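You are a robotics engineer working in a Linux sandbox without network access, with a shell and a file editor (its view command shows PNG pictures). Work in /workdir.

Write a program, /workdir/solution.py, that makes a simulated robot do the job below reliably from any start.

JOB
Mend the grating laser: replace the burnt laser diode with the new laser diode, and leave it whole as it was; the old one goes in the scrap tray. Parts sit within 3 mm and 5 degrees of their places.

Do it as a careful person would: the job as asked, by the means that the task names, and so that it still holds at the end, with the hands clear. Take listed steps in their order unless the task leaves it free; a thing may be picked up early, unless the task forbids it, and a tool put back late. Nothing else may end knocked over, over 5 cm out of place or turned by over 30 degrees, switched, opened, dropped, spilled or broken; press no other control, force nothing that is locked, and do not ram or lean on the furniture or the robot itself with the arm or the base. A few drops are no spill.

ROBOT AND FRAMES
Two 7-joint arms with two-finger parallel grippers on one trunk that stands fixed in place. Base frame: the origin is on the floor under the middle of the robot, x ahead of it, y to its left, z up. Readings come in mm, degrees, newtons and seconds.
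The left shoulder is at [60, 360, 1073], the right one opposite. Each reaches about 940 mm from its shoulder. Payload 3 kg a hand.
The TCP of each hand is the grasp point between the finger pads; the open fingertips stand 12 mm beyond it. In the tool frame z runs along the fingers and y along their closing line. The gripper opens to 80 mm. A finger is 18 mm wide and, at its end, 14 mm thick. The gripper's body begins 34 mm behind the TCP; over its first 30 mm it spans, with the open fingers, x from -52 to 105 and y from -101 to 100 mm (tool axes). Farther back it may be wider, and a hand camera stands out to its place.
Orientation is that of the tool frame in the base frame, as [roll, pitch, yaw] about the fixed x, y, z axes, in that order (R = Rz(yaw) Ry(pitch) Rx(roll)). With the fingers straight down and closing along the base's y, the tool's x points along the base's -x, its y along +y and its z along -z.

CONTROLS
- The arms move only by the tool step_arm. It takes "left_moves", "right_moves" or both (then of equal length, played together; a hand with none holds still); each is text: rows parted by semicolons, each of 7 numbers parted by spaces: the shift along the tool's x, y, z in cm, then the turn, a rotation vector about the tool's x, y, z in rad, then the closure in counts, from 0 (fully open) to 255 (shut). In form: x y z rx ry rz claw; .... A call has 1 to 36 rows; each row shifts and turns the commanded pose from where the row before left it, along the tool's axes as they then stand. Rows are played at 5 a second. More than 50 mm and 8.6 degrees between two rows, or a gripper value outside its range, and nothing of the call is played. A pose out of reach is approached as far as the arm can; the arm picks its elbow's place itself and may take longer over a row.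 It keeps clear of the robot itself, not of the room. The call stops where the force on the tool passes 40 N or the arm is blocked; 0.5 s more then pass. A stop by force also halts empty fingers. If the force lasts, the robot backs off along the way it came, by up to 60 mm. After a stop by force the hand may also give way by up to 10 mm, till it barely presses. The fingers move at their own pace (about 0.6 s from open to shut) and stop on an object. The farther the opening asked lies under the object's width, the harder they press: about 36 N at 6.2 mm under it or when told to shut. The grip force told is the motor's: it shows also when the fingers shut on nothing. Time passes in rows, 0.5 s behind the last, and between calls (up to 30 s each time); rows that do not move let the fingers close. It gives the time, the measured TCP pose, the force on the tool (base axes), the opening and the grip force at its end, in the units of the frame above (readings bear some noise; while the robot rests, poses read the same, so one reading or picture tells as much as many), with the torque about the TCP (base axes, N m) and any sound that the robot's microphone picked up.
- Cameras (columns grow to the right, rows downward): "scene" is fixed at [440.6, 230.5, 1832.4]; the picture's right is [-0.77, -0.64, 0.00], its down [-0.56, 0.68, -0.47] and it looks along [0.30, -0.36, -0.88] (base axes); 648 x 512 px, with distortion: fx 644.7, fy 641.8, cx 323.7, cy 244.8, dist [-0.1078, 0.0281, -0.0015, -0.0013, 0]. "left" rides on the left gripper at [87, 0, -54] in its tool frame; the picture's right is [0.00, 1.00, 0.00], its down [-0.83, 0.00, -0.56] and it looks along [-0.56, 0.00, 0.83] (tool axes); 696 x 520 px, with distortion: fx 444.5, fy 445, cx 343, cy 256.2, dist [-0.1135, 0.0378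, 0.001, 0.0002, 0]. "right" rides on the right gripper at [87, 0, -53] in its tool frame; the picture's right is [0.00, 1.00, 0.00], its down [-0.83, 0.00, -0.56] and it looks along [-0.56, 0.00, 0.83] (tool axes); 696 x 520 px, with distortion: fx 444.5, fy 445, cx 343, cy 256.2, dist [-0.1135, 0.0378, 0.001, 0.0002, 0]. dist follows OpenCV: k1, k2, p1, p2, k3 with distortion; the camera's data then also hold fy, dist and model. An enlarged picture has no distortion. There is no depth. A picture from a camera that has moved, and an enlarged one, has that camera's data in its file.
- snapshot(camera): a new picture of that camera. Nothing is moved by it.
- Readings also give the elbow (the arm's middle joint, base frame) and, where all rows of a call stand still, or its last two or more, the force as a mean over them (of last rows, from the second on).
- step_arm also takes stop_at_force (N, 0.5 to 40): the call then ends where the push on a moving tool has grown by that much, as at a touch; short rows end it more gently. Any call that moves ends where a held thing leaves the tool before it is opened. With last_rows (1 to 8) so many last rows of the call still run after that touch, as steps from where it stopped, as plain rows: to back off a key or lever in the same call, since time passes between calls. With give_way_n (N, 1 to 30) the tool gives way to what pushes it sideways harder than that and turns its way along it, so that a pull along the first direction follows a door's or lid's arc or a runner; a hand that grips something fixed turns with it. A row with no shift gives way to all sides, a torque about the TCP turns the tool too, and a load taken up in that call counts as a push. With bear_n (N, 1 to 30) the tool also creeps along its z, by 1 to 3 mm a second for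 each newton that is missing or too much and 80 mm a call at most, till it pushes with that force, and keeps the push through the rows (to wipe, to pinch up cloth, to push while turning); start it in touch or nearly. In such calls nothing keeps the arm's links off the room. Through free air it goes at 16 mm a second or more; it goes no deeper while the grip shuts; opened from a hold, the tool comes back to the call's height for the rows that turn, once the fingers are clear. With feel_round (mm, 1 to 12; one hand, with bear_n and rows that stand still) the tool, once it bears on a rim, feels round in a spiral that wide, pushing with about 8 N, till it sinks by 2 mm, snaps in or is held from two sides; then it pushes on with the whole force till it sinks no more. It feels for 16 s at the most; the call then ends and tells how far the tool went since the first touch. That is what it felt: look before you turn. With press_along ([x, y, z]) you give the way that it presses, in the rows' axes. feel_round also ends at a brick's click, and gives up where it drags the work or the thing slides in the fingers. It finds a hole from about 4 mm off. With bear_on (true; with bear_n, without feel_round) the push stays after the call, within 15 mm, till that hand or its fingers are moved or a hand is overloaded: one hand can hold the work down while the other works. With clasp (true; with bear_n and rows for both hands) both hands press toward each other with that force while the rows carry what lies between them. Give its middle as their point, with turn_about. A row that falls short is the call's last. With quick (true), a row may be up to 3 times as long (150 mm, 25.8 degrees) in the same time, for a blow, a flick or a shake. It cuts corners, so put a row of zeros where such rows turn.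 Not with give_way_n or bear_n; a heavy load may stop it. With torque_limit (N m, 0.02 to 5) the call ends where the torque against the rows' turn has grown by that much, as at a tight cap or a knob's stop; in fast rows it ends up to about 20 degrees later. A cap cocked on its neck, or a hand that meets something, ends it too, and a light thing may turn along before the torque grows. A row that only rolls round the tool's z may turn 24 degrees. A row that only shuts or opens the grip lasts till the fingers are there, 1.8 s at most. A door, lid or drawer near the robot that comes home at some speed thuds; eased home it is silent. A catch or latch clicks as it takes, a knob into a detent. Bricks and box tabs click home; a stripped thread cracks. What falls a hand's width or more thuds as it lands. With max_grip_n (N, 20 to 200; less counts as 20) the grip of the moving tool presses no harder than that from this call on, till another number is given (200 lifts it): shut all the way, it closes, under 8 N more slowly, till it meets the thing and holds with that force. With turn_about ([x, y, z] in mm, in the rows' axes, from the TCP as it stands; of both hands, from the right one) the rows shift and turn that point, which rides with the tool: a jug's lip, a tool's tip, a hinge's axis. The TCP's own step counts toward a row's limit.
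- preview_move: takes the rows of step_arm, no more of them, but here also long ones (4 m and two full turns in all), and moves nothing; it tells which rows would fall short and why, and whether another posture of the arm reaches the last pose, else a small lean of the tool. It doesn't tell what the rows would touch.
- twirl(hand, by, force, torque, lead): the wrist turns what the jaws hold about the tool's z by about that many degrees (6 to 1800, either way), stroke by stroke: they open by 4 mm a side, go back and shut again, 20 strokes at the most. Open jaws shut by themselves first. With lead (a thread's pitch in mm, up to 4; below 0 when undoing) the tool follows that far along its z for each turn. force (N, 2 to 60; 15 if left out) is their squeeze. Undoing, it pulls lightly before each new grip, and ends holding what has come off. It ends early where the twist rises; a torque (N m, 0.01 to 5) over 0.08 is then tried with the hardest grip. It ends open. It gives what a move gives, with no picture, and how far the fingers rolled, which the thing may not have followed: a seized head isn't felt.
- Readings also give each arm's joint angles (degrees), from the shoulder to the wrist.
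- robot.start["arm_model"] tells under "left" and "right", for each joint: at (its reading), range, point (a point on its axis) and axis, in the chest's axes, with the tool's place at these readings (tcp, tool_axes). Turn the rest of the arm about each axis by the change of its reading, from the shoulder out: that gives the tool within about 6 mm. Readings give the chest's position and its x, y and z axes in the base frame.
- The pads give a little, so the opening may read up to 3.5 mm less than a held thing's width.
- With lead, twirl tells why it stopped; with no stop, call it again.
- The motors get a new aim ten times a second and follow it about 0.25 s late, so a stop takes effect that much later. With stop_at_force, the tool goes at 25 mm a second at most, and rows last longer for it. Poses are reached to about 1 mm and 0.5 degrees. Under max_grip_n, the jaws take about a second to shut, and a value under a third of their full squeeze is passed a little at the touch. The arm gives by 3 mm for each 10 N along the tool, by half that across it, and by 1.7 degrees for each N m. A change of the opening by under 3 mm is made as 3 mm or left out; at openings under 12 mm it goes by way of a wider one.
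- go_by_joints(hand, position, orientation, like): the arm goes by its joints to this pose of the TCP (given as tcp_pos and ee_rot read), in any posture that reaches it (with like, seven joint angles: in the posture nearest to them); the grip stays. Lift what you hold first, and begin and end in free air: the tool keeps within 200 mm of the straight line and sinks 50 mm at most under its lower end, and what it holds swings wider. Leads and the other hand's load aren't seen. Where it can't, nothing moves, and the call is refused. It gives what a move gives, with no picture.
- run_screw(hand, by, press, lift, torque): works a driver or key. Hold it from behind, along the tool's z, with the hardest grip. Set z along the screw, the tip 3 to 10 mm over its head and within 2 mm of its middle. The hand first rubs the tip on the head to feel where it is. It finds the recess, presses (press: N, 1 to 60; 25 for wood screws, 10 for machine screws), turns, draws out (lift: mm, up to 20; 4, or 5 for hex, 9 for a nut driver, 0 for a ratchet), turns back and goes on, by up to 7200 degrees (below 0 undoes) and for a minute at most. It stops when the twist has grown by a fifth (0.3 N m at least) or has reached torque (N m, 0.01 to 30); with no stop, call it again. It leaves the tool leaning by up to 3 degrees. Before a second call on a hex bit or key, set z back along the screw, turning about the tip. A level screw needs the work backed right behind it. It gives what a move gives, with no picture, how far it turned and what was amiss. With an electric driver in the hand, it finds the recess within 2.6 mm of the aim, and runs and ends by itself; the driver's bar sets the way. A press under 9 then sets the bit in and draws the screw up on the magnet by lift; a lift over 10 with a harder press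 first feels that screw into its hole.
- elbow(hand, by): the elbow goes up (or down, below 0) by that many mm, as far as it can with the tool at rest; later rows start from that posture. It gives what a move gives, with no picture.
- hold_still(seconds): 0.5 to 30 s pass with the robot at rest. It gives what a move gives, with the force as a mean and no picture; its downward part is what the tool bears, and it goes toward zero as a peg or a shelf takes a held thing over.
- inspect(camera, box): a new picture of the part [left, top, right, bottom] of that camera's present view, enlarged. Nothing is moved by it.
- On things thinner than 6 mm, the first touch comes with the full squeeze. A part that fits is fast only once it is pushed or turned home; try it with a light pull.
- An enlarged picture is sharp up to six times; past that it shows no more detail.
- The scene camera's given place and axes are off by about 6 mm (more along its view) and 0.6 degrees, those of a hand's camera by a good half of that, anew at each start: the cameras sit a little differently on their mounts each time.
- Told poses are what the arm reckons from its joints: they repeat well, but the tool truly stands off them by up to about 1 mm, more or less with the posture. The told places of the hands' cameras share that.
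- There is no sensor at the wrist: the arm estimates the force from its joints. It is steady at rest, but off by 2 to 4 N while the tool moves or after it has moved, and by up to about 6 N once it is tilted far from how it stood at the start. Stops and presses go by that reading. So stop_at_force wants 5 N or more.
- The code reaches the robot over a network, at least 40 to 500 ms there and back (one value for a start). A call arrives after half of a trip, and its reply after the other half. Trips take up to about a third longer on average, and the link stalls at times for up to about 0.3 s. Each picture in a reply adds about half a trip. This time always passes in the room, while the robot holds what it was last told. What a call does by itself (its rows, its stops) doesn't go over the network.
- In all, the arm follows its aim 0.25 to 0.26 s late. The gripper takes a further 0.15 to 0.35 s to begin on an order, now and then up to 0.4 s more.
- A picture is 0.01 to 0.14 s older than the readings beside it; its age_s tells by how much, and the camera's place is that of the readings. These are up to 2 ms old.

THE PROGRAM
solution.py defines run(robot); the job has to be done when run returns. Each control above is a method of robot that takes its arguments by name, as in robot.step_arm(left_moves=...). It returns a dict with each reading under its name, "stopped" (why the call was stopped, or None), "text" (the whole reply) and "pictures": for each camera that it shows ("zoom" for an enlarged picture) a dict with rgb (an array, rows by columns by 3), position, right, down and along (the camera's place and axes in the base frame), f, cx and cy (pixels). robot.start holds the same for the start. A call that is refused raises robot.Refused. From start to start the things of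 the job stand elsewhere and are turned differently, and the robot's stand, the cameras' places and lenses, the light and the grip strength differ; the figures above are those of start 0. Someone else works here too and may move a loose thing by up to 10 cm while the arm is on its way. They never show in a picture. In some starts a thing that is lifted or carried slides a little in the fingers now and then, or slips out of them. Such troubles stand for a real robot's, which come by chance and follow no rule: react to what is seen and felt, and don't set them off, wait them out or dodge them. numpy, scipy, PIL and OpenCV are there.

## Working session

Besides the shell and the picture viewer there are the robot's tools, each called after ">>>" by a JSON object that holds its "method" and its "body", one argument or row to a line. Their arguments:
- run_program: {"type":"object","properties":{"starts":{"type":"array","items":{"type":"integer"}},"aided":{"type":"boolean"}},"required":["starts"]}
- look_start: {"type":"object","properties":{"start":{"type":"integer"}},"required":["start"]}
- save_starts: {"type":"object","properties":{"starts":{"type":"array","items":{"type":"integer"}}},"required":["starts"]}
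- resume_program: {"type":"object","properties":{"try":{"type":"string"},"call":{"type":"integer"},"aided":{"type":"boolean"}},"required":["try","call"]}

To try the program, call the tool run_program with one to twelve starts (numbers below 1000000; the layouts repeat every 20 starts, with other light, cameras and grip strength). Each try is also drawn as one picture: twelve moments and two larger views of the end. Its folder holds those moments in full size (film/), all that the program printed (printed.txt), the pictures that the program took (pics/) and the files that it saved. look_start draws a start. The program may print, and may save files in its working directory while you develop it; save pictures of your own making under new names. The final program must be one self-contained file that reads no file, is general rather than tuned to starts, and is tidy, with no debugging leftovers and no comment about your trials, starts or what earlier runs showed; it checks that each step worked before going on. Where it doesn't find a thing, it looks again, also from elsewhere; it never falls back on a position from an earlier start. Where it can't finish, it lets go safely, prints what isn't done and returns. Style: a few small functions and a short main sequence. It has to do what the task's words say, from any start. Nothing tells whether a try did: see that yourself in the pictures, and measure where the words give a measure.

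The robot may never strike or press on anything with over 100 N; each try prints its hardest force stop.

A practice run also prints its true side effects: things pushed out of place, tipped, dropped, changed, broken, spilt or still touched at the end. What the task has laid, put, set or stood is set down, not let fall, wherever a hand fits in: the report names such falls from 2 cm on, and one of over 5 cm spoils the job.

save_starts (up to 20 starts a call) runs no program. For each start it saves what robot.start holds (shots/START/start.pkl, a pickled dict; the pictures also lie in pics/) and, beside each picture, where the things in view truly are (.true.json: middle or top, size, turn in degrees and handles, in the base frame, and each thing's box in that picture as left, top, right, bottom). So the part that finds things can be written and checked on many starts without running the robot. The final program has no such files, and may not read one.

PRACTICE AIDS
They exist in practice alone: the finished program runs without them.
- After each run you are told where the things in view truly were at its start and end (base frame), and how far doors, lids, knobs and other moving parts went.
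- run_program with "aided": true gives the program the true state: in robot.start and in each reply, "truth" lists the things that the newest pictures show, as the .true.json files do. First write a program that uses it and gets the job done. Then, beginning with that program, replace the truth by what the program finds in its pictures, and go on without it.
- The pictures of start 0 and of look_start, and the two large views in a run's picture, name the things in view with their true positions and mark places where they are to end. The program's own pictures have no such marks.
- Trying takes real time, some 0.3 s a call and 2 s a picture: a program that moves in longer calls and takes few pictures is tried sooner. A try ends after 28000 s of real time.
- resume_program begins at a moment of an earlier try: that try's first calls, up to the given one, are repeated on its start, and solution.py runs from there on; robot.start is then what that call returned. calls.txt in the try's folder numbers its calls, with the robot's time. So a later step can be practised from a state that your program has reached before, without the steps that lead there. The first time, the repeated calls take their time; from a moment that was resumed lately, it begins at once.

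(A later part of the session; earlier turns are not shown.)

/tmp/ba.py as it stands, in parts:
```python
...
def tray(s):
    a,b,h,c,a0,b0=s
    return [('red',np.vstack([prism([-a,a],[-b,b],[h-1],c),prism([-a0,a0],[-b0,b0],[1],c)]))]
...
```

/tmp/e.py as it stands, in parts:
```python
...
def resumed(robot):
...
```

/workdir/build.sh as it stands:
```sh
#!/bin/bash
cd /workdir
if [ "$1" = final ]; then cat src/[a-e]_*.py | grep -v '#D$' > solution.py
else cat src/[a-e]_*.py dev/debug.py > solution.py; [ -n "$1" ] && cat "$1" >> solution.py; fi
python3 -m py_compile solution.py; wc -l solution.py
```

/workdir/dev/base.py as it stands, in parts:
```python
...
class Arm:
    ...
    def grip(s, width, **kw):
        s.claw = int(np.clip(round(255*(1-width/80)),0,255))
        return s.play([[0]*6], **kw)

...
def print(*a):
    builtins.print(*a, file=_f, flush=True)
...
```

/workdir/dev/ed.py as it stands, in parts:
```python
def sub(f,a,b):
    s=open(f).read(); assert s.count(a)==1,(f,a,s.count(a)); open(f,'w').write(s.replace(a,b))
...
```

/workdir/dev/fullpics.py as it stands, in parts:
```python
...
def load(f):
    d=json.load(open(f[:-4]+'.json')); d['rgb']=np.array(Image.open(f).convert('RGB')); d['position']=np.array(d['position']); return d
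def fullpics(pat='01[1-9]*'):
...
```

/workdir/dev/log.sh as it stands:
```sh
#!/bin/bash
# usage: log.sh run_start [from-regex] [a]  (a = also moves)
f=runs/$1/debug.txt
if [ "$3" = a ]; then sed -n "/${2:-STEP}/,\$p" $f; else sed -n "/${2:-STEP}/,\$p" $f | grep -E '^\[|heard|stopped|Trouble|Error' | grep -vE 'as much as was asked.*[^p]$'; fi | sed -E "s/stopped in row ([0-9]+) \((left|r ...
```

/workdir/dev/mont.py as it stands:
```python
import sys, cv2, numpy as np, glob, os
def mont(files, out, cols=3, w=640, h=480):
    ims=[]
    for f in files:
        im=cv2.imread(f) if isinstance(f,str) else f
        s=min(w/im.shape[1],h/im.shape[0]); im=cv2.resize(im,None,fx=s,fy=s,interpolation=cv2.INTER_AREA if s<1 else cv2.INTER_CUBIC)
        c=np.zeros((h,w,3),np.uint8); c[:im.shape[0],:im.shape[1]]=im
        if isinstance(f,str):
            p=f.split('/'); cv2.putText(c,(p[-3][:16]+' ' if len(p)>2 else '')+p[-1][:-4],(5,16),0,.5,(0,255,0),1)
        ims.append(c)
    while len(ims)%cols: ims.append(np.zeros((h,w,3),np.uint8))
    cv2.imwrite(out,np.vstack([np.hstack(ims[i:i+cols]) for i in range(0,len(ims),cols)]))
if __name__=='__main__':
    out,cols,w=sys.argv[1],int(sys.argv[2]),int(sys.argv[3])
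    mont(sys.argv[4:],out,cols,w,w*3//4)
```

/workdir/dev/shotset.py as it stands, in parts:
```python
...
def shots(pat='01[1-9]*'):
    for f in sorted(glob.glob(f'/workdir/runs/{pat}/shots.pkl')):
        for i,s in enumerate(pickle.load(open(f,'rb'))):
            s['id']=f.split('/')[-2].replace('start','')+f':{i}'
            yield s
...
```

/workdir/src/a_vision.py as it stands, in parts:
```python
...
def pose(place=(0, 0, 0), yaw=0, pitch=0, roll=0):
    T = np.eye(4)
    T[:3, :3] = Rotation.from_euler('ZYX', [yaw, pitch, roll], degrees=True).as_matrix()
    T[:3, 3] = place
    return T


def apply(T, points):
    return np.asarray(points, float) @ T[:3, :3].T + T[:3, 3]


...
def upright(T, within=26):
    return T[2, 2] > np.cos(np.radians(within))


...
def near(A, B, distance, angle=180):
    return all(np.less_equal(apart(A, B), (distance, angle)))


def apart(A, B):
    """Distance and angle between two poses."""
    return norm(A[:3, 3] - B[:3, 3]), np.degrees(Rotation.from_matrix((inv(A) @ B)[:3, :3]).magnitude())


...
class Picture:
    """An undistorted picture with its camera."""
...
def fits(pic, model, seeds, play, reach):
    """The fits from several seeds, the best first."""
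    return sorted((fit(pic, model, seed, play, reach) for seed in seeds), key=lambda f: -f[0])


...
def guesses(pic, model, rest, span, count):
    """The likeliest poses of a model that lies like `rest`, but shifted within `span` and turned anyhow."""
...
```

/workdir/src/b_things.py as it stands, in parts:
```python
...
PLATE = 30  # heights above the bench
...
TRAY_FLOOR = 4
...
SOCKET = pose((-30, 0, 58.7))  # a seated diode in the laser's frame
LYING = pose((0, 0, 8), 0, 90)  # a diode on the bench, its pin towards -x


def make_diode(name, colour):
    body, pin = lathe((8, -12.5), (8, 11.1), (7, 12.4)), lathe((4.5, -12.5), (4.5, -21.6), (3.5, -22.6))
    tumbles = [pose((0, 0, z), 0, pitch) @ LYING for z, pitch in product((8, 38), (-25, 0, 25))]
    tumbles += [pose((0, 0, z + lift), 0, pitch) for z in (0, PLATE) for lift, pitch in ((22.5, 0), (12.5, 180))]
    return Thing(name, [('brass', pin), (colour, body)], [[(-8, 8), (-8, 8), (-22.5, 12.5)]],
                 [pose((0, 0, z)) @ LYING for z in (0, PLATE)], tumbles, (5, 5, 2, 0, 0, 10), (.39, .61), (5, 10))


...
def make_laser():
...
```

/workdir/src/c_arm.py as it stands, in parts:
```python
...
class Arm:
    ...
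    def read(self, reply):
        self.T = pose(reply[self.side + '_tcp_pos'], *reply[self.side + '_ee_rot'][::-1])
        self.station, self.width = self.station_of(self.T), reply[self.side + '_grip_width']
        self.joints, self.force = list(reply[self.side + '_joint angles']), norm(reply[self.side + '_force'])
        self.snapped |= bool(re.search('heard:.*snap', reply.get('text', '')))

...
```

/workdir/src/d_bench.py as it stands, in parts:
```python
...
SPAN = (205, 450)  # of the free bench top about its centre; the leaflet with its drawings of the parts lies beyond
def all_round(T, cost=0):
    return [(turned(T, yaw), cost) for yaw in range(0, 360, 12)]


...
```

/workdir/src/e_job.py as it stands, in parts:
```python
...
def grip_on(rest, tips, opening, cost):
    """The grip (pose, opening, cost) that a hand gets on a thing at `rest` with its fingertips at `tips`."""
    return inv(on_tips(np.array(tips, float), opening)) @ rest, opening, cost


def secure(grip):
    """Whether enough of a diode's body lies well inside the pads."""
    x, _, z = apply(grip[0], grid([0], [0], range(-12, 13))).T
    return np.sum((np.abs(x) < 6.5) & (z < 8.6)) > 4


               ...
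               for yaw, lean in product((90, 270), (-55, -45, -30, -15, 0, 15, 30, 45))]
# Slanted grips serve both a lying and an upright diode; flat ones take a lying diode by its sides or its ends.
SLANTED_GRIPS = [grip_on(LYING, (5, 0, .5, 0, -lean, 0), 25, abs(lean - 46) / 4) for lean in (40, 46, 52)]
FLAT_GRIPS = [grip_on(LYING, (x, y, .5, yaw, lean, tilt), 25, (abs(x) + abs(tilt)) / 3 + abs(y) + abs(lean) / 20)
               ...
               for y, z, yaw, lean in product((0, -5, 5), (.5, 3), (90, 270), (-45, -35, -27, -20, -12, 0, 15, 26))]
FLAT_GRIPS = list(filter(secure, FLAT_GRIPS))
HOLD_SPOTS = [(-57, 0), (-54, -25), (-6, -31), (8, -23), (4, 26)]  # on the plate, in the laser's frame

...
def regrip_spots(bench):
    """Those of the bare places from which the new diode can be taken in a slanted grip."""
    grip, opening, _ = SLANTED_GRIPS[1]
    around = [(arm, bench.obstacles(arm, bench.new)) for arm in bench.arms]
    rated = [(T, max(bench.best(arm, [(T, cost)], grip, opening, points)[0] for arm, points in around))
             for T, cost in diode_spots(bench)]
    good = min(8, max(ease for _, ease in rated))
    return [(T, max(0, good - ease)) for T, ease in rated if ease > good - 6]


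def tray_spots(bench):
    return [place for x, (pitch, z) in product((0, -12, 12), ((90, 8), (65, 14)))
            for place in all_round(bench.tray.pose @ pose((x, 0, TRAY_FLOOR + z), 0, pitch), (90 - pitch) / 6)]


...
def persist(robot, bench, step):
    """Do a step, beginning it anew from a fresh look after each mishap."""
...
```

```bash
cd /workdir && W=200 dev/log.sh 042_start119 "take burnt" a | head -40 | cut -c1-200
```

```text
[65] take burnt diode short 0.3 width 15.0 
 <66> r t 109.1 n 3 [509. -539.8 1184.9] [-179.7 0.1 -150.1] F [0.3 0.2 0.4] w 79.9 J [-5 -15 -15 118 -4 76 -48] 
 <67> r t 116.9 n 31 [738.8 53.6 968.5] [179.9 30.1 -109.6] F [0.5 -2.3 1.9] w 0.0 J [20 41 12 82 20 37 -57] 
 <68> r t 120.1 n 13 [746.9 76.7 925.2] [179.9 30. -109.1] F [1.4 -1.6 1.8] w 0.0 J [21 48 12 76 19 36 -57] sf9 
 <69> r t 122.2 n 9 [747.6 76.6 914.9] [179.9 30. -109.2] F [-0.9 -1. 2.8] w 0.0 J [21 50 12 75 19 35 -57] sf7 TOUCH8 
[69] hold right 8.3 [747.6 76.9 913.9 70.7 30. 0. ] short 1.0 
 <70> r t 124.6 n 9 [747.7 76.9 914.9] [-179.9 30.5 -109.1] F [-9. -3.8 26. ] w 0.0 J [21 50 13 76 19 34 -57] {'bear_n': 26, 'bear_on': True} 
 <71> l t 128.9 n 15 [769.8 123.7 964.3] [-179.8 49.8 90.7] F [-0.3 -2.2 0.6] w 13.9 J [8 40 1 82 57 63 -111] heard: pop
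 <72> r t 131.3 n 9 [747.9 77.3 917. ] [-180. 29.8 -109.1] F [-0.7 -0.6 2. ] w 0.0 J [21 50 12 75 18 35 -56] {'bear_n': 2} 
 <73> r t 134.1 n 11 [738.9 53.6 968.4] [-180. 29.8 -109.1] F [0.8 -1.9 1.7] w 0.0 J [19 41 13 82 19 37 -57] 
 <74> r t 135.3 n 3 [738.9 53.6 968.2] [-180. 29.8 -109.1] F [0.8 -1.9 1.7] w 0.0 J [19 41 13 82 19 37 -57] 
 <75> r t 140.5 n 20 [509.8 -147.1 1199.4] [179.9 8.1 -138.3] F [-0.2 -0.2 0.7] w 79.9 J [19 -16 5 120 4 69 -19] 
 <76> r t 144.7 n 18 [510.1 -540. 1182.5] [-179.9 0.2 -149.9] F [-0.7 0.8 0. ] w 79.9 J [1 -15 -20 118 -5 76 -48] 
[76] carry burnt diode 10.2 [583.6 80.4 887.3 -93.7 -40. 0. ] 
 <77> l t 149.9 n 19 [582.7 80.4 926.9] [180. -40. 86.5] F [1.7 1.2 0.1] w 13.9 J [60 33 -26 99 -20 74 -49] 
[79] grip burnt diode 0.89 [0.4 0.6 -12.9] yaw 0.0 z [-0.01, -0.001, 1.0] ERR [0.7 -1.5 1.4] ty -94.0 tilt 88 s20
[79] carry burnt diode 5.7 [582.5 72.7 900.5 -93.7 -15.6 -0. ] 
 <80> l t 154.6 n 9 [583.6 72.3 940.9] [179.9 -15.6 86. ] F [0.4 -0.5 0.2] w 14.3 J [52 22 -21 110 -7 57 -58] 
[82] grip burnt diode 0.91 [-0.1 -0.2 -0.1] yaw -0.0 z [-0.003, 0.001, 1.0] ERR [1.2 -0. 1.6] ty -94.0 tilt 63 s21
[84] look left scrap tray 0.54 0.58 [581.1 74. 870.9] yaw 170.1 ERR [0.1 -8. 0.9] ty 170.0 s22
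[84] carry burnt diode 5.7 [579.8 60.8 904. -93.9 -15.8 -0. ] 
 <85> l t 159.2 n 5 [579.2 61.1 943.4] [179.9 -15.7 86. ] F [2.2 0. 0.3] w 14.3 J [52 22 -21 109 -7 58 -57] 
[87] grip burnt diode 0.89 [0.2 -0.4 0.2] yaw -0.0 z [0.002, 0.001, 1.0] ERR [0.4 -0.5 1. ] ty -94.0 tilt 63 s23
[89] look left scrap tray 0.77 0.69 [582. 80.4 870.8] yaw 170.3 ERR [1. -1.6 0.8] ty 170.0 s24
 <90> l t 163.4 n 3 [581.3 67.5 926.5] [-179.5 -15.8 86.4] F [0.8 -1.7 -1. ] w 13.9 J [52 24 -20 109 -7 56 -57] 
 <91> l t 166.8 n 13 [580.6 66.5 898. ] [180. -15.6 86.5] F [0.1 0.8 -0.2] w 14.3 J [52 26 -21 110 -5 53 -57] sf6 TOUCH13 
[91] lay burnt diode short -6.1 
 <92> l t 167.9 n 1 [581.4 67.1 898.3] [180. -15.6 86.5] F [0.4 0.2 -0.3] w 23.5 J [52 26 -22 110 -5 53 -58] 
 <93> l t 169.9 n 7 [580.6 67.4 943.4] [179.9 -15.6 86.5] F [1.5 0.4 -2.8] w 23.5 J [53 22 -22 109 -7 58 -58] 
[95] look left scrap tray 0.66 0.64 [582.3 81.4 871. ] yaw 170.0 ERR [1.3 -0.6 1. ] ty 170.0 s25
[97] look left burnt diode 0.76 0.69 [580.3 79.7 882.7] yaw -93.5 z [-0.061, -0.998, 0.0] ERR [1.6 -1.3 0.7] ty -3.0 tilt 90 s26
[97] STEP fit_new_diode 0 
[97] in socket new diode [-55.1 -115.3 -50.4] 
 <98> l t 173.9 n 3 [580.6 67.4 943.3] [179.9 -15.6 86.5] F [1.4 0.3 -2.5] w 23.5 J [53 22 -22 109 -7 58 -58] 
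 <99> l t 178.9 n 19 [511.9 313.3 1199.7] [179.9 8.1 137.8] F [2.2 -2.4 -1.3] w 79.9 J [39 -27 -29 126 -9 72 -28] 
 <100> r t 183.5 n 20 [510.3 -146.4 1200.5] [179.7 7.9 -138.4] F [-0.3 -0.6 0.5] w 79.9 J [18 -16 6 119 5 70 -19] 
[102] look right laser 0.93 0.88 [772.5 86.2 868.8] yaw -89.8 ERR [3.5 2.2 -1.2] ty -90.0 s27
[104] look right new diode 0.50 0.99 [654.2 169.3 877.2] yaw 168.5 z [-0.98, 0.2, -0.0] ERR [2.1 2.3 -0.8] ty -102.0 tilt 90 s28
[105] look right diode holder 0.60 0.81 [591.2 168.1 870.9] yaw 90.0 ERR [1.2 0.1 0.9] ty -90.0 s29
[105] in socket new diode [-53.3 -118.1 -50.3] 
```

```bash
cd /workdir && ls dev; cat dev/shotset.py; cat dev/replay.py | head -60; cat dev/exp0.py dev/exp1.py; ls runs/042_start110 | head -20; ls runs/042_start110/pics | head -12; head -20 runs/042_start110/calls.txt | cut -c1-150
```

```text
ba.pkl
base.py
brief.sh
colstat.py
debug.py
drop.py
ed.py
exp0.py
exp1.py
fallen.py
fullpics.py
log.sh
mc.py
mcfall.py
mcpick.py
mcpull.py
mont.py
offplan.py
replay.py
shotset.py
showlog.py
util.py
vis.py
exec(open('/workdir/dev/vis.py').read())
np.set_printoptions(precision=1)
MID={'hood': [0, 0, 38.5], 'laser': [0, 0, 25], 'scrap tray': [0, 0, 11], 'diode holder': [0, 0, 9]}
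def things(): return {t.name:t for t in (make_hood(),make_laser(),make_tray(),make_holder(),make_diode('burnt diode','black'),make_diode('new diode','brass'))}
def shots(pat='01[1-9]*'):
    for f in sorted(glob.glob(f'/workdir/runs/{pat}/shots.pkl')):
        for i,s in enumerate(pickle.load(open(f,'rb'))):
            s['id']=f.split('/')[-2].replace('start','')+f':{i}'
            yield s
def pic_of(s): return Picture(s['data'],s['white'],s['offset'])
def err(s,T): return apply(T,MID.get(s['name'],[0,0,-5]))-s['truth']['centre']
exec(open('/workdir/dev/offplan.py').read().split("if __name__")[0])
np.set_printoptions(precision=1)
def load(f):
    d=json.load(open(f[:-4]+'.json')); d['rgb']=cv2.imread(f)[:,:,::-1].copy(); return d
def views(b,run):
    """survey views: the lookout pictures of a run"""
    del b.roughness; b.clutter=np.zeros((0,3)); b.views=[]
    cells = b.centre + grid(range(-300, 300, 6), range(-500, 500, 6), [12])
    pads={m[0]:np.array(m[1].split(),float) for m in re.findall(r'pads (\w+) \S+ \[(.*?)\]',open(f'/workdir/runs/{run}/debug.txt').read())}
    for side in ('right','left'):
        fs=sorted(glob.glob(f'/workdir/runs/{run}/pics/0[0-3]*_{side}.png'))[1:]
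        w=Picture(load(fs[0])).white
        ax=np.array([[0,1,0],[-.8307,0,-.5567],[-.5567,0,.8307]])
        f=fs[2] if side=='right' else fs[1]
        pic=Picture(load(f),w,ax@pads[side])
        smooth = cv2.GaussianBlur(pic.tone, (0, 0), 1.5)
        b.views.append((pic, norm(cv2.morphologyEx(smooth, cv2.MORPH_GRADIENT, np.ones((3, 3))), axis=2)))
        c=cells[pic.at(pic.mask('blue'), cells) > 0] + (0, 0, 12); b.clutter=np.vstack([b.clutter,c])

class _R:
    def __init__(s, robot):
        s.robot, s.Refused = robot, robot.Refused
        s.start = dict(robot.start)
        s.start.update({'chest position': [0, 0, 1073.], 'arm_model': {'left': {'point': [[60, 360, 0]]}, 'right': {'point': [[60, -360, 0]]}}})
    def __getattr__(s, n): return getattr(s.robot, n)
def tell(arm, tag, *names):
    r = arm.robot.snapshot(camera=arm.side)
    print(tag, arm.station, 'F', np.array(r.get(arm.side + '_force', [0])), 'g', r.get(arm.side + '_grip_force'), 'snap' * arm.snapped,
          [(t['centre'], t['yaw'], t['tilt']) for t in r['truth'] if any(n in t['name'] for n in names or ['new'])])
    return r
def run(robot):
    robot = _Spy(_R(robot))
    try: exp(robot, Arm(robot, 'right'), Arm(robot, 'left'))
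    except Exception: print(traceback.format_exc()[-600:])
    pickle.dump(_SHOTS, open('shots.pkl', 'wb'))
# resume helper: a bench whose laser comes from the truth
import inspect as _inspect
def resumed(robot):
    bench = Bench(robot)
    for a in bench.arms:
        a.posture = [6.7, -18.5, 8.4, 128.0, 2.8, 70.3, 13.7] if a.side == 'left' else [18.5, -17.4, 9.1, 114.8, 2.8, 82.4, 26.7]
        a.opening = 80
        robot.snapshot(camera=a.side)
    t = _TRUTH['grating laser']
    bench.laser.pose = pose([*t['centre'][:2], 870], t['yaw'])
    bench.centre = bench.laser.pose[:3, 3] - (50, 0, 0)
    bench.home = bench.laser.pose @ COVER
    for arm in bench.arms:
        bench.park(arm); arm.calibrate()
        pic = arm.picture()
        smooth = cv2.GaussianBlur(pic.tone, (0, 0), 1.5)
        bench.views.append((pic, norm(cv2.morphologyEx(smooth, cv2.MORPH_GRADIENT, np.ones((3, 3))), axis=2)))
        for thing in (bench.tray, bench.holder, bench.hood):
            if thing.pose is None: bench.look(arm, thing, pic)
    return bench
calls.txt
debug.txt
film
film.png
pics
printed.txt
shot000.jpg
shot001.jpg
shot002.jpg
shot003.jpg
shot004.jpg
shot005.jpg
shot006.jpg
shot007.jpg
shot008.jpg
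shot009.jpg
shot010.jpg
shot011.jpg
shot012.jpg
shot013.jpg
000_left.json
000_left.png
000_right.json
000_right.png
000_scene.json
000_scene.png
004_right.json
004_right.png
005_left.json
005_left.png
006_right.json
006_right.png
1 3.1 s step_arm
2 6.3 s step_arm
3 6.6 s snapshot
4 8.0 s snapshot
5 9.7 s snapshot
6 12.3 s inspect
7 14.8 s step_arm
8 16.6 s step_arm
9 16.9 s snapshot
10 18.1 s inspect
11 19.9 s inspect
12 22.4 s inspect
13 23.9 s inspect
14 25.3 s snapshot
15 25.8 s snapshot
16 26.6 s inspect
17 27.7 s preview_move
18 31.3 s step_arm
19 36.1 s step_arm
20 36.4 s snapshot
```

```bash
cd /workdir && cat dev/vis.py; cat dev/fullpics.py | head -40
```

```text
import sys, pickle, glob, json, time
for _f in sorted(glob.glob('/workdir/src/[a-e]_*.py')): exec(open(_f).read())
sys.path.insert(0,'/workdir/dev')
from mont import mont
np.set_printoptions(precision=2,suppress=True,linewidth=200)
def draw(pic,model,T,crop=None,up=1,gain=1.3,reach=3,im=None):
    if im is None:
        im=np.clip(pic.rgb[:,:,::-1]*gain,0,255).astype(np.uint8).copy()
        im=cv2.resize(im,None,fx=up,fy=up,interpolation=cv2.INTER_CUBIC)
    f=lambda q:tuple(np.round((q+.5)*up-.5).astype(int))
    allp=[]
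    for c,own,n in outline(pic,model,T):
        for q in pic.project(apply(T,own)): cv2.circle(im,f(q),1,(0,255,0),-1); allp.append(f(q))
    if reach:
      for row in match(pic,model,T,reach)[0]: cv2.circle(im,f(row[3:5]),1,(255,0,255),-1)
    if crop and allp:
        a=np.maximum(np.min(allp,0)-crop,0); b=np.max(allp,0)+crop; im=im[a[1]:b[1],a[0]:b[0]]
    return im
def thing(r,name):
    for x in r['truth']:
        if x['name']==name: return x
class Fake:
    def __init__(s,st): s.start=pickle.load(open(f'/workdir/shots/{st}/start.pkl','rb'))
    def snapshot(s,camera): return s.start
    def preview_move(s,**k): return {'text':'every row is in reach'}
def truth(st):
    T={}
    for c in ('left','right','scene'):
        for x in json.load(open(f'/workdir/shots/{st}/pics/000_{c}.true.json'))['things']: T[x['name']]=x
    return T
def yaw_of(T): return np.degrees(np.arctan2(T[1,0],T[0,0]))
def show(T): return f'{T[:3, 3]} yaw {np.degrees(np.arctan2(-T[0, 1], T[1, 1])):.1f} z {np.round(T[:3, 2], 3).tolist()}'
VERB=[True]
def note(*a,shot=None):
    if VERB[0]: print('    ',*a)
exec(open('/workdir/dev/shotset.py').read())
from PIL import Image
def load(f):
    d=json.load(open(f[:-4]+'.json')); d['rgb']=np.array(Image.open(f).convert('RGB')); d['position']=np.array(d['position']); return d
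def fullpics(pat='01[1-9]*'):
    for run in sorted(glob.glob(f'/workdir/runs/{pat}')):
        st=int(run.split('start')[-1]); white={}
        for f in sorted(glob.glob(run+'/pics/*_left.png')+glob.glob(run+'/pics/*_right.png')):
            n=f.split('/')[-1]
            if n.startswith('000'): continue
            side=n[4:-4]; d=load(f)
            if side not in white: white[side]=Picture(d).white
            yield run.split('/')[-1]+':'+n[:-4], st, Picture(d,white[side])
```

```bash
cd /workdir && export OMP_NUM_THREADS=1 OPENBLAS_NUM_THREADS=1 && cat > dev/scratch_laser.py <<'EOF'
exec(open('/workdir/dev/fullpics.py').read())
VERB[0]=False
pat=sys.argv[1]
for run in sorted(glob.glob(f'/workdir/runs/{pat}')):
    if not os.path.exists(run+'/shots.pkl'): continue
    S=pickle.load(open(run+'/shots.pkl','rb'))
    ls=[s for s in S if s['name']=='laser' and s['truth'] and s['T'] is not None]
    done=set()
    for s in ls:
        side=eval(s['note'])[1]
        if side in done: continue
        # the last full picture of this side before that call
        fs=[f for f in sorted(glob.glob(run+f'/pics/*_{side}.png'))]
        zs=sorted(glob.glob(run+'/pics/*_zoom.png'))
        best=None
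        for z in zs:
            d=json.load(open(z[:-4]+'.json'))
            if np.allclose(d['position'],s['data']['position'],atol=.01) and abs(d['f']-s['data']['f'])<.01 and abs(d['cx']-s['data']['cx'])<.01: best=z; break
        if not best: continue
        k=int(best.split('/')[-1][:3]); f=[f for f in fs if int(f.split('/')[-1][:3])<k][-1]
        d=load(f)
        if d['position'][2]<1150: continue
        done.add(side)
        pic=Picture(d,None,s['offset'])
        w=[x['white'] for x in S if side in x['note']][0].copy(); w[2]=Picture(load(fs[1])).white[2]; pic.white=w
        L=make_laser(); t=s['truth']; true=pose([*t['centre'][:2],870],t['yaw'])
        t0=time.process_time()
        seeds=list(guesses(pic,L.model,pose([t['centre'][0]-50,t['centre'][1],870]),SPAN,6))
        seen=[];out=[]
        for share,T in fits(pic,L.model,seeds,L.play,max(4,np.ptp(L.points)/12)):
            if share>.25 and len(seen)<3 and not any(near(T,X,9,10) for X in seen):
                seen.append(T); out.append(f'{share:.2f} d{apart(T,true)[0]:.0f} a{apart(T,true)[1]:.0f}')
        print(run.split('/')[-1],side,len(seeds),out,f'{time.process_time()-t0:.1f}s',flush=True)
EOF
sed -i '1i import os' dev/scratch_laser.py; (python3 dev/scratch_laser.py '042*' > /tmp/o1 2>&1 &  python3 dev/scratch_laser.py '032*' > /tmp/o2 2>&1; wait); cat /tmp/o1 /tmp/o2
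```

```text
042_start110 right 18 ['0.81 d3 a0', '0.42 d36 a84', '0.40 d56 a172'] 0.8s
042_start111 right 18 ['0.72 d2 a2', '0.41 d37 a82', '0.35 d45 a97'] 0.7s
042_start112 right 18 ['0.78 d2 a1', '0.53 d6 a10', '0.41 d44 a98'] 0.7s
042_start113 right 18 ['0.78 d1 a0', '0.44 d42 a91', '0.35 d49 a124'] 0.7s
042_start117 right 18 ['0.79 d0 a1', '0.33 d11 a18', '0.31 d54 a147'] 0.7s
042_start119 right 18 ['0.78 d3 a0', '0.40 d44 a91', '0.36 d48 a104'] 0.7s
042_start138 right 18 ['0.77 d4 a0', '0.44 d36 a86', '0.38 d54 a169'] 0.5s
042_start47 right 18 ['0.78 d1 a0', '0.33 d9 a17', '0.32 d51 a139'] 0.7s
042_start54 right 18 ['0.85 d1 a1', '0.55 d12 a15', '0.51 d44 a93'] 0.5s
042_start56 right 18 ['0.72 d7 a2', '0.43 d1 a13', '0.41 d44 a87'] 0.5s
032_start109 right 18 ['0.81 d4 a1', '0.34 d56 a141', '0.31 d55 a128'] 0.7s
032_start110 right 18 ['0.81 d3 a1', '0.32 d37 a178', '0.31 d9 a16'] 0.7s
032_start110 left 18 ['0.70 d3 a1', '0.60 d65 a179', '0.52 d44 a90'] 0.8s
032_start111 right 18 ['0.74 d1 a1', '0.32 d53 a145', '0.29 d22 a90'] 0.7s
032_start112 right 18 ['0.84 d2 a1', '0.45 d43 a98', '0.40 d47 a111'] 0.7s
032_start113 right 18 ['0.79 d2 a1', '0.35 d45 a105', '0.34 d49 a120'] 0.7s
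032_start114 right 18 ['0.86 d3 a1', '0.57 d8 a19', '0.55 d45 a94'] 0.5s
032_start115 right 18 ['0.76 d5 a1', '0.39 d12 a18', '0.33 d47 a121'] 0.7s
032_start116 right 18 ['0.73 d0 a0', '0.40 d44 a94', '0.32 d48 a107'] 0.6s
032_start117 right 18 ['0.78 d1 a1', '0.39 d42 a88', '0.32 d53 a147'] 0.7s
032_start119 right 18 ['0.78 d2 a0', '0.38 d44 a91', '0.35 d56 a152'] 0.7s
032_start122 right 18 ['0.76 d1 a1', '0.42 d43 a91', '0.39 d58 a164'] 0.7s
032_start138 right 18 ['0.76 d4 a0', '0.45 d36 a86', '0.35 d56 a165'] 0.4s
```

```bash
cd /workdir && W=190 dev/log.sh 032_start113 "STEP fit" a | grep -vE "^\[[0-9]+\] (in socket)" | sed -n 1,75p | cut -c1-190
```

```text
[87] STEP fit_new_diode 0 
 <88> l t 164.7 n 3 [634. 47.9 940.3] [-179.6 -21.5 54.7] F [-0.1 0.8 -0.7] w 23.8 J [50 28 -20 103 -16 51 -82] 
 <89> l t 170.2 n 20 [499.9 300.7 1197.8] [-179.9 8.2 137.9] F [-0.8 0.6 -0.4] w 79.9 J [37 -28 -26 128 -8 72 -26] 
 <90> l t 171.6 n 3 [500.1 298.4 1199.4] [-179.9 8.2 137.8] F [-0.5 0.4 -0.7] w 79.9 J [37 -28 -25 127 -8 72 -26] 
 <91> r t 176.3 n 20 [500. -160.7 1198.8] [-180. 7.9 -138. ] F [0.7 0. -0.1] w 79.9 J [17 -19 6 122 5 70 -21] 
[93] look right laser 0.94 0.89 [763. 72.1 867.9] yaw -89.8 ERR [2. 1.1 -2.1] ty -90.0 s25
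[95] look right new diode 0.68 0.98 [613. 121.5 875.8] yaw -126.8 z [-0.599, -0.801, 0.0] ERR [1. 1.5 -2.2] ty -37.0 tilt 90 s26
[96] look right diode holder 0.91 0.81 [583.2 150.6 869.3] yaw 109.5 ERR [0.2 -0.4 -0.7] ty -70.0 s27
[97] look right scrap tray 0.83 0.72 [636.7 50.6 867.4] yaw 5.6 ERR [1.7 1.6 -2.6] ty -174.0 s28
 <98> r t 186.1 n 18 [510.3 -540.4 1182.9] [180. 0. -149.9] F [1.4 2.8 -0.4] w 79.9 J [0 -15 -20 117 -5 77 -48] 
 <99> l t 190.1 n 16 [613.3 122.1 995.2] [179.9 -0.1 150.5] F [-0.5 1.1 -1.2] w 79.9 J [41 14 -19 112 6 54 -10] 
[101] look left new diode 1.00 1.00 [611.3 119.3 878. ] yaw -126.3 z [-0.592, -0.806, 0.0] ERR [-0.7 -0.7 -0. ] ty -37.0 tilt 90 s29
[102] look left diode holder 0.91 0.94 [582.1 150.1 869.4] yaw 109.7 ERR [-0.9 -0.9 -0.6] ty -70.0 s30
[103] look left scrap tray 0.70 0.73 [635.6 46.2 869.4] yaw 6.4 ERR [0.6 -2.8 -0.6] ty -174.0 s31
[104] way new diode left 4.1 [618.4 119.4 882.5 -44.3 -0. 0. ] 44 216 
 <105> l t 198.4 n 7 [618.3 119.7 942.3] [-180. 0.1 135.4] F [0.5 0.2 0.1] w 79.9 J [41 20 -18 113 8 48 -27] 
[107] look left new diode 0.97 0.91 [611.2 120.1 878. ] yaw -126.2 z [-0.59, -0.807, 0.0] ERR [-0.9 0.2 0. ] ty -37.0 tilt 90 s32
[108] look left diode holder 0.97 0.98 [582. 150.9 869.4] yaw 109.8 ERR [-1. -0.1 -0.6] ty -70.0 s33
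[109] look left scrap tray 0.79 0.75 [635.4 46.4 869.8] yaw 6.8 ERR [0.4 -2.6 -0.2] ty -174.0 s34
[110] way new diode left 6.5 [618.2 120.2 882.5 -44.2 -0. 0. ] 44 216 
 <111> l t 205.9 n 1 [618.3 119.6 942.4] [-180. 0.1 135.4] F [0.5 0. 0.2] w 43.9 J [41 20 -18 113 8 48 -27] 
 <112> l t 207.5 n 4 [618.3 120. 906.3] [-179.9 -0.3 135.9] F [-0.4 0. -1.3] w 43.9 J [40 23 -18 114 10 44 -27] 
 <113> l t 210.2 n 10 [618.3 120.6 882.4] [-180. 0.1 135.9] F [1. -1. 0.6] w 43.9 J [39 26 -16 115 11 41 -28] sf7 
 <114> l t 212.0 n 1 [618.2 120.6 882.5] [-180. 0.1 135.9] F [0.8 -0.8 0.7] w 34.6 J [39 26 -16 115 11 41 -28] 
[114] take new diode short -0.1 width 34.6 
 <115> l t 213.8 n 5 [618.6 120.1 902.1] [-180. 0.1 135.9] F [0.3 0.3 0.1] w 34.6 J [39 24 -17 114 10 43 -27] 
[115] carry new diode 12.4 [657.4 -73.2 881.7 -42. -0. 0. ] 
 <116> l t 217.0 n 12 [656.2 -73.1 912.6] [179.9 0.2 137.5] F [0.4 -0.1 0.1] w 34.6 J [46 44 -13 78 10 59 -12] 
[118] grip new diode 0.97 [0.1 -0.1 -0.3] yaw 0.3 z [-0.013, 0.124, 0.992] ERR [-0.6 -0.3 -0. ] ty -35.0 tilt 90 s35
[118] carry new diode 12.9 [657.3 -74.3 881.8 -49.1 -0.4 0.7] 
 <119> l t 222.4 n 6 [657.8 -74.1 911.5] [179.4 -0.4 131.2] F [-0.8 -0.3 0. ] w 34.6 J [45 45 -12 76 9 60 -17] 
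[121] grip new diode 0.97 [-0.1 0. 0.1] yaw 0.4 z [-0.003, -0.0, 1.0] ERR [-0.6 0. 0. ] ty -42.0 tilt 90 s36
 <122> l t 227.4 n 3 [657.3 -73.8 903.7] [179. -1. 130.7] F [0.5 0.9 -0.2] w 34.6 J [45 46 -12 76 9 60 -17] 
 <123> l t 230.2 n 13 [657.2 -75.1 883.8] [178.9 -0.5 131.2] F [0. 0.1 0.5] w 34.6 J [45 47 -12 77 9 58 -17] sf6 TOUCH10 
[123] lay new diode short 2.1 
 <124> l t 231.6 n 1 [657.2 -75. 883.9] [179. -0.5 131.2] F [0.5 0.1 0. ] w 43.6 J [45 47 -12 77 9 58 -17] 
 <125> l t 233.7 n 7 [657.1 -75. 928.6] [179. -0.5 131.2] F [0.5 0.5 -0.7] w 43.6 J [45 44 -12 76 8 62 -16] 
[126] way new diode left 9.8 [647.1 -78.4 886.8 -131.7 -40. 0. ] 25 11 
 <127> l t 235.4 n 3 [657.1 -75. 928.6] [179. -0.5 131.2] F [0.6 0.4 -0.7] w 43.6 J [45 44 -12 76 8 62 -16] 
 <128> l t 240.5 n 20 [647.6 -77.9 946.5] [-179.6 -39.7 47.9] F [0.6 -0.8 -1.3] w 79.9 J [54 44 -13 77 -34 66 -71] 
[130] look left new diode 0.99 0.95 [648.4 -74.6 877.9] yaw -129.8 z [-0.639, -0.769, 0.0] ERR [-1.4 0.2 -0.1] ty -40.0 tilt 90 s37
[131] way new diode left 11.7 [645.2 -78.4 885.3 -129.8 -40. 0. ] 25 11 
 <132> l t 244.8 n 1 [647.6 -77.9 946.4] [-179.6 -39.7 47.9] F [0.6 -0.7 -1.3] w 24.8 J [54 44 -13 77 -34 66 -71] 
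 <133> l t 246.4 n 4 [645.7 -78.7 909.4] [179.7 -40.2 50.3] F [-0.7 -0.9 -0.4] w 24.8 J [56 48 -15 77 -33 65 -68] 
 <134> l t 249.1 n 10 [644.4 -78.9 886.1] [-179.9 -39.9 50.4] F [1. -0.8 0.5] w 24.8 J [56 50 -14 76 -32 64 -67] sf7 
 <135> l t 251.3 n 1 [644.4 -78.7 886. ] [180. -40. 50.5] F [1.2 0. 2.6] w 14.9 J [56 50 -14 76 -32 64 -67] 
[135] take new diode short 0.8 width 14.9 
 <136> l t 253.0 n 5 [644. -78.5 906. ] [-180. -39.9 50.5] F [0.4 0.3 0.4] w 14.9 J [56 48 -14 77 -33 65 -68] 
[136] carry new diode 13.2 [761.2 110. 932.3 -77.8 50. 0. ] 
 <137> l t 255.6 n 22 [697.1 5.3 946.6] [180. 0.4 73.6] F [-0.5 -0.2 -0.2] w 0.0 J [30 40 -2 79 2 61 -78] stopped in row 10 (left hand): the held thing left the tool; the commanded pose is n
[137] TROUBLE the new diode left the fingers 
 <138> l t 257.0 n 3 [697.1 5.4 946.2] [-179.9 0.3 73.5] F [-0.4 0. -0.6] w 0.0 J [30 40 -2 79 2 61 -78] 
 <139> l t 262.1 n 22 [499.7 298.8 1198.3] [-180. 8. 138.1] F [-0.1 0.6 0.5] w 79.9 J [18 -26 -10 127 0 71 -33] 
[139] STEP fit_new_diode 1 
 <140> r t 266.9 n 20 [500. -161.2 1199.5] [179.9 7.9 -138. ] F [2.2 0.8 -0.3] w 79.9 J [16 -19 6 122 5 70 -21] 
[142] look right laser 0.95 0.88 [763.5 72.4 867.5] yaw -89.7 ERR [2.5 1.4 -2.5] ty -90.0 s38
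[144] look right new diode 0.70 0.95 [670.2 -48.7 882.5] yaw -146.0 z [-0.82, -0.551, 0.156] ERR [4.3 3.1 -6.3] ty -104.0 tilt 178 s39
[145] way new diode left 10.3 [667.1 -50.8 890.5 -145.7 -37. 0.5] 25 5 
 <146> r t 277.8 n 18 [510.5 -540.1 1182.9] [-180. 0. -150.2] F [1.6 0.8 1.3] w 79.9 J [-1 -15 -19 117 -5 77 -48] 
 <147> l t 283.3 n 23 [666.5 -51.5 951.5] [179.6 -37.2 34.4] F [-0.7 0.6 -0.4] w 79.9 J [42 36 -1 89 -45 54 -78] 
[149] look left new diode 1.00 1.00 [668.2 -48.5 882.4] yaw -12.4 z [-0.089, -0.037, -0.995] ERR [-1.4 0.7 -0.6] ty -104.0 tilt 178 s40
 <150> l t 294.2 n 23 [502.6 301. 1197.2] [-179.9 8.2 137.9] F [-0.3 0.6 -0.4] w 79.9 J [18 -25 -10 127 0 71 -34] 
 <151> l t 295.5 n 3 [499.5 298.7 1199.7] [-179.9 8.2 137.9] F [-0.1 0.7 -1.1] w 79.9 J [18 -26 -10 127 0 71 -33] 
 <152> l t 298.6 n 12 [510.2 539.8 1183.7] [179.9 -0.3 150.1] F [0.5 0.4 -0.9] w 79.9 J [8 -16 -26 117 -7 77 -46] 
 <153> r t 304.6 n 26 [667.3 -47.5 1002.7] [180. 0. -149.7] F [-0.3 0.7 0.1] w 79.9 J [23 27 6 91 -3 62 -1] 
[155] look right new diode 0.97 0.82 [669.4 -48.1 882. ] yaw -12.4 z [-0.014, 0.026, -1.0] ERR [-0.5 0.8 -1. ] ty -104.0 tilt 178 s41
[155] TROUBLE the new diode is out of reach 
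 <156> r t 315.2 n 16 [499.1 -161.7 1199.4] [180. 8.2 -138. ] F [-0.3 -0.6 0.2] w 79.9 J [19 -19 4 122 4 69 -21] 
[156] STEP fit_new_diode 2 
[158] look right laser 0.94 0.89 [763.7 72.6 867.4] yaw -89.7 ERR [2.7 1.6 -2.6] ty -90.0 s42
[160] look right new diode 0.70 0.61 [649.3 -64.5 913.6] yaw 81.0 z [-0.185, -0.187, 0.965] ERR [-19.8 -14.6 20.7] ty -104.0 tilt 178 s43
[162] way new diode left 9.8 [643.5 -60.1 918.6 -37.1 44. 0. ] 25 43 
 <163> r t 327.2 n 18 [508.4 -540.1 1183.8] [-179.9 0.1 -150. ] F [1.7 -0.5 -0.6] w 79.9 J [4 -16 -23 118 -6 77 -47] 
 <164> l t 334.0 n 30 [642.4 -60.8 978.7] [-179.8 44.1 142.8] F [-1.4 1. -1.3] w 79.9 J [36 26 4 115 24 -6 -24] 
[166] look left new diode 1.00 1.00 [669.1 -49.5 881.5] yaw -120.0 z [-0.026, 0.026, -0.999] ERR [-0.8 -0.6 -1.5] ty -104.0 tilt 178 s44
```

```bash
cd /workdir && cat > /tmp/e1.py <<'EOF'
def exp(robot, r, l):
    bench = resumed(robot)
    bench.new.pose = pose([697, 5, 946], -106, 90); bench.new.fallen = True
    bench.burnt.pose = bench.tray.pose @ pose((0, 0, 12), 0, 90)
    print(persist(robot, bench, fit_new_diode))
    print(persist(robot, bench, close_laser))
    persist(robot, bench, regroup)
EOF
cat dev/exp0.py dev/exp1.py /tmp/e1.py > /tmp/e.py; ./build.sh /tmp/e.py
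```

```text
1339 solution.py
```

>>> {"method": "resume_program", "body": {
  "try": "032_start113",
  "call": 139,
  "aided": true
}}

```text
start 113: the program ran to its end; ended at 554 s after 119 calls; force stops 0; side effects: none; picture: runs/043_start113/film.png
truly, at the start (base frame, mm): grating laser middle [761.0, 71.0, 895.0], turned -90.0 degrees; laser hood middle [760.0, 71.0, 932.0], turned -90.0 degrees; new laser diode middle [615.0, 124.0, 878.0], turned -37.0 degrees; ecdl scrap top [635.0, 49.0, 874.0], turned -174.0 degrees; white lint-free cloth middle [732.0, -148.0, 871.0], its own corners [[615.0, -279.0, 874.0], [854.0, -267.0, 871.0], [844.0, -25.0, 871.0], [605.0, -37.0, 871.0]], 100% lying open; diode holder middle [583.0, 151.0, 879.0], turned -70.0 degrees; ball driver middle [647.0, 363.0, 881.0], turned 80.0 degrees; scrap tray middle [635.0, 49.0, 881.0], turned -174.0 degrees; top tool cabinet drawer middle [732.0, -90.0, 744.0], slid to 0.0 (shut 0.0, open 445.0)
truly, at the end (base frame, mm): grating laser middle [761.0, 71.0, 895.0], turned -90.0 degrees; laser hood middle [760.0, 71.0, 932.0], turned -90.0 degrees; new laser diode middle [670.0, -49.0, 888.0], turned -104.0 degrees; burnt laser diode middle [632.0, 52.0, 882.0], turned -35.0 degrees; ecdl scrap top [635.0, 49.0, 874.0], turned -174.0 degrees; ball driver middle [647.0, 363.0, 881.0], turned 80.0 degrees; white lint-free cloth middle [730.0, -149.0, 871.0], its own corners [[616.0, -280.0, 874.0], [854.0, -265.0, 871.0], [839.0, -24.0, 871.0], [602.0, -44.0, 871.0]], 100% lying open; scrap tray middle [635.0, 49.0, 881.0], turned -174.0 degrees
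truly, parts that move: top tool cabinet drawer slides from 0 (shut) to 445 (open) mm: 0 at the start, 0 to 0 on the way, 0 at the end; second tool cabinet drawer slides from 0 (shut) to 445 (open) mm: 0 at the start, 0 to 0 on the way, 0 at the end; third tool cabinet drawer slides from 0 (shut) to 445 (open) mm: 0 at the start, 0 to 0 on the way, 0 at the end
fit_new_diode: the new diode is out of reach
fit_new_diode: the new diode is out of reach
fit_new_diode: the new diode is out of reach
fit_new_diode: the new diode is out of reach
fit_new_diode: the new diode is out of reach
fit_new_diode: the new diode is out of reach
False
True
```

```bash
cd /workdir && W=190 dev/log.sh 043_start113 "STEP fit" a | grep -vE "^\[[0-9]+\] (in socket)" | sed -n 1,40p | cut -c1-190
```

```text
[10] STEP fit_new_diode 0 
[12] look right laser 0.95 0.87 [762.4 71.2 868.7] yaw -89.9 ERR [1.4 0.2 -1.3] ty -90.0 s06
[14] look right new diode 0.70 1.00 [670.5 -48.9 881.6] yaw -114.0 z [-0.01, 0.029, -1.0] ERR [0.6 -0. -1.4] ty -104.0 tilt 178 s07
 <15> l t 282.5 n 12 [510.6 540.3 1182.9] [-179.9 0. 150.1] F [-0.3 1.4 -1.1] w 79.9 J [8 -16 -27 117 -7 77 -46] 
 <16> r t 286.5 n 16 [669.7 -48.8 1001.8] [-179.9 0. -150. ] F [2. 0.6 0.1] w 79.9 J [20 28 8 90 -5 62 0] 
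[18] look right new diode 0.97 0.82 [669.1 -48.6 882.3] yaw -114.4 z [-0.014, 0.026, -1.0] ERR [-0.8 0.3 -0.7] ty -104.0 tilt 178 s08
[18] TROUBLE the new diode is out of reach 
 <19> r t 296.4 n 16 [501.9 -159.7 1200.2] [-179.9 7.9 -137.8] F [1.9 0.2 -0.1] w 79.9 J [16 -19 7 121 5 70 -21] 
[19] STEP fit_new_diode 1 
[21] look right laser 0.93 0.91 [763.2 72. 868. ] yaw -89.7 ERR [2.2 1. -2. ] ty -90.0 s09
[23] look right new diode 0.72 0.62 [652.6 -62.2 909.4] yaw -176.8 z [0.091, 0.089, -0.992] ERR [-17.9 -13.7 26.4] ty -104.0 tilt 178 s10
 <24> r t 305.6 n 14 [652.7 -62.2 1029.3] [179.8 -0.1 -150.1] F [-0.1 0.8 -0.3] w 79.9 J [18 22 10 94 -4 64 -1] 
[26] look right new diode 0.96 0.83 [669.3 -48.5 882. ] yaw -16.4 z [-0.016, 0.025, -1.0] ERR [-0.7 0.4 -1. ] ty -104.0 tilt 178 s11
[26] TROUBLE the new diode is out of reach 
 <27> r t 316.7 n 14 [500.4 -158.9 1199.4] [-180. 8.2 -138.2] F [1.5 -0.4 0. ] w 79.9 J [15 -19 8 122 6 69 -21] 
[27] STEP fit_new_diode 2 
[29] look right laser 0.95 0.87 [762.3 70.7 869. ] yaw -89.9 ERR [1.3 -0.3 -1. ] ty -90.0 s12
[31] look right new diode 0.75 0.58 [647.2 -65.1 914.8] yaw 161.2 z [0.27, 0.175, -0.947] ERR [-24.1 -17. 31.6] ty -104.0 tilt 178 s13
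 <32> r t 325.6 n 14 [646.4 -64.7 1034.7] [179.9 0. -149.9] F [2.5 1.6 1. ] w 79.9 J [17 21 11 96 -4 64 -1] 
[34] look right new diode 0.98 0.85 [669.6 -48.4 881.3] yaw -98.5 z [-0.018, 0.023, -1.0] ERR [-0.3 0.5 -1.7] ty -104.0 tilt 178 s14
[34] TROUBLE the new diode is out of reach 
 <35> r t 336.3 n 14 [501.2 -159.2 1200.7] [179.9 7.8 -137.8] F [1.1 -1. -0.4] w 79.9 J [14 -19 8 121 6 70 -22] 
[35] STEP fit_new_diode 3 
[37] look right laser 0.95 0.91 [763.2 71.9 868.1] yaw -89.8 ERR [2.2 0.9 -1.9] ty -90.0 s15
[39] look right new diode 0.72 0.61 [649.3 -64.7 914.2] yaw 86.0 z [-0.191, -0.197, 0.962] ERR [-19.8 -14.7 21.4] ty -104.0 tilt 178 s16
[41] way new diode left 9.8 [643.1 -60.9 919.2 -31.8 44. 0. ] 25 52 
 <42> r t 346.9 n 18 [508.9 -539.7 1182.9] [-179.9 0.2 -150. ] F [0.4 0.3 -0.7] w 79.9 J [-3 -15 -17 118 -4 76 -48] 
 <43> l t 353.6 n 30 [641.2 -61.4 978.8] [179.8 44.1 148. ] F [-1.6 0.4 -0.6] w 79.9 J [47 26 -10 117 7 -6 1] 
[45] look left new diode 1.00 1.00 [669.3 -48.9 881.6] yaw -167.6 z [-0.025, 0.025, -0.999] ERR [-0.6 0. -1.4] ty -104.0 tilt 178 s17
 <46> l t 363.7 n 22 [501.9 301.7 1200.3] [-179.8 8.1 137.9] F [0.8 -0.3 -0.8] w 79.9 J [23 -26 -14 127 -2 72 -32] 
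 <47> l t 366.9 n 12 [509.6 539.6 1183.7] [180. -0.1 150.3] F [0.4 0.2 -1.1] w 79.9 J [11 -16 -29 117 -8 77 -45] 
 <48> r t 372.9 n 26 [670.5 -49.4 999.8] [-179.8 0. -150.2] F [-0.8 -0.6 2.4] w 79.9 J [21 28 7 90 -4 62 -1] 
[50] look right new diode 0.97 0.83 [669.2 -48.6 882.3] yaw 128.4 z [-0.014, 0.026, -1.0] ERR [-0.7 0.2 -0.7] ty -104.0 tilt 178 s18
[50] TROUBLE the new diode is out of reach 
 <51> r t 383.3 n 16 [501.9 -158.5 1200.5] [179.9 7.8 -137.9] F [0.5 1.7 -1.1] w 79.9 J [17 -18 6 121 5 70 -21] 
[51] STEP fit_new_diode 4 
[53] look right laser 0.97 0.90 [763.2 71.8 868. ] yaw -89.8 ERR [2.2 0.8 -2. ] ty -90.0 s19
[55] look right new diode 0.68 0.59 [649.1 -64.8 914.6] yaw 80.9 z [-0.183, -0.187, 0.965] ERR [-20. -14.9 21.7] ty -104.0 tilt 178 s20
[57] way new diode left 9.8 [643.3 -60.4 919.6 -37.2 44. 0. ] 25 52 
 <58> r t 394.1 n 18 [508.5 -540.7 1182.8] [-179.8 0.2 -150.1] F [1.3 2.7 0.1] w 79.9 J [2 -16 -21 118 -6 76 -47] 
```

```bash
cd /workdir && cp -r src /tmp/src_042 && cat dev/ed.py && python3 - <<'EOF'
exec(open('dev/ed.py').read())
sub(J,'''FLAT_GRIPS = list(filter(secure, FLAT_GRIPS))
''','''FLAT_GRIPS += [grip_on(INVERTED, (0, 0, 3, 0, lean, 0), 25, 0) for lean in (-40, -35)]
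FLAT_GRIPS = list(filter(secure, FLAT_GRIPS))
''')
sub(J,'''# Slanted grips serve both a lying and an upright diode; flat ones take a lying diode by its sides or its ends.
''','''# Slanted grips serve both a lying and an upright diode; flat ones take a loose diode by its sides or its ends.
''')
sub(J,'''    """Those of the bare places from which the new diode can be taken in a slanted grip."""
''','''    """Those of the bare places from which the new diode can be taken in a slanted grip. One that
    stands on its head cannot be laid flat, only tipped so far that it sinks onto its side."""
''')
sub(J,'''    return [(T, max(0, good - ease)) for T, ease in rated if ease > good - 6]
''','''    rest = inv(LYING) @ TIPPED if upright(-bench.new.pose) else np.eye(4)
    return [(T @ rest, max(0, good - ease)) for T, ease in rated if ease > good - 6]
''')
sub(J,'''    return [place for x, (pitch, z) in product((0, -12, 12), ((90, 8), (65, 14)))
            for place in all_round(bench.tray.pose @ pose((x, 0, TRAY_FLOOR + z), 0, pitch), (90 - pitch) / 6)]
''','''    return [place for x, (rest, cost) in product((0, -12, 12), ((LYING, 0), (pose((0, 0, 14), 0, 65), 4), (TIPPED, 6)))
            for place in all_round(bench.tray.pose @ pose((x, 0, TRAY_FLOOR)) @ rest, cost)]
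''')
sub(B,'''LYING = pose((0, 0, 8), 0, 90)  # a diode on the bench, its pin towards -x
''','''LYING = pose((0, 0, 8), 0, 90)  # a diode on the bench, its pin towards -x
TIPPED = pose((0, 0, 13.5), 0, 123)  # the same with its pin raised
INVERTED = pose((0, 0, 12.5), 0, 180)  # the same on its head
''')
sub(B,'''    tumbles += [pose((0, 0, z + lift), 0, pitch) for z in (0, PLATE) for lift, pitch in ((22.5, 0), (12.5, 180))]
''','''    tumbles += [pose((0, 0, z)) @ rest for z in (0, PLATE) for rest in (pose((0, 0, 22.5)), INVERTED)]
''')
EOF
cat dev/exp0.py dev/exp1.py /tmp/e1.py > /tmp/e.py; ./build.sh /tmp/e.py
python3 - <<'EOF'
exec(open('/workdir/dev/vis.py').read())
print(len(FLAT_GRIPS), [secure(g) for g in FLAT_GRIPS[-2:]], FLAT_GRIPS[-1][0])
print(apply(TIPPED,[(0,0,-22),(0,0,12)]), apply(LYING,[(0,0,-22),(0,0,12)]))
EOF
```

```text
def sub(f,a,b):
    s=open(f).read(); assert s.count(a)==1,(f,a,s.count(a)); open(f,'w').write(s.replace(a,b))
A='src/a_vision.py'; C='src/c_arm.py'; D='src/d_bench.py'; B='src/b_things.py'; J='src/e_job.py'
1344 solution.py
224 [np.True_, np.True_] [[ 0.82  0.   -0.57 -3.15]
 [ 0.    1.    0.    0.  ]
 [ 0.57  0.    0.82  4.5 ]
 [ 0.    0.    0.    1.  ]]
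[[-18.45   0.    25.48]
 [ 10.06   0.     6.96]] [[-22.   0.   8.]
 [ 12.   0.   8.]]
```

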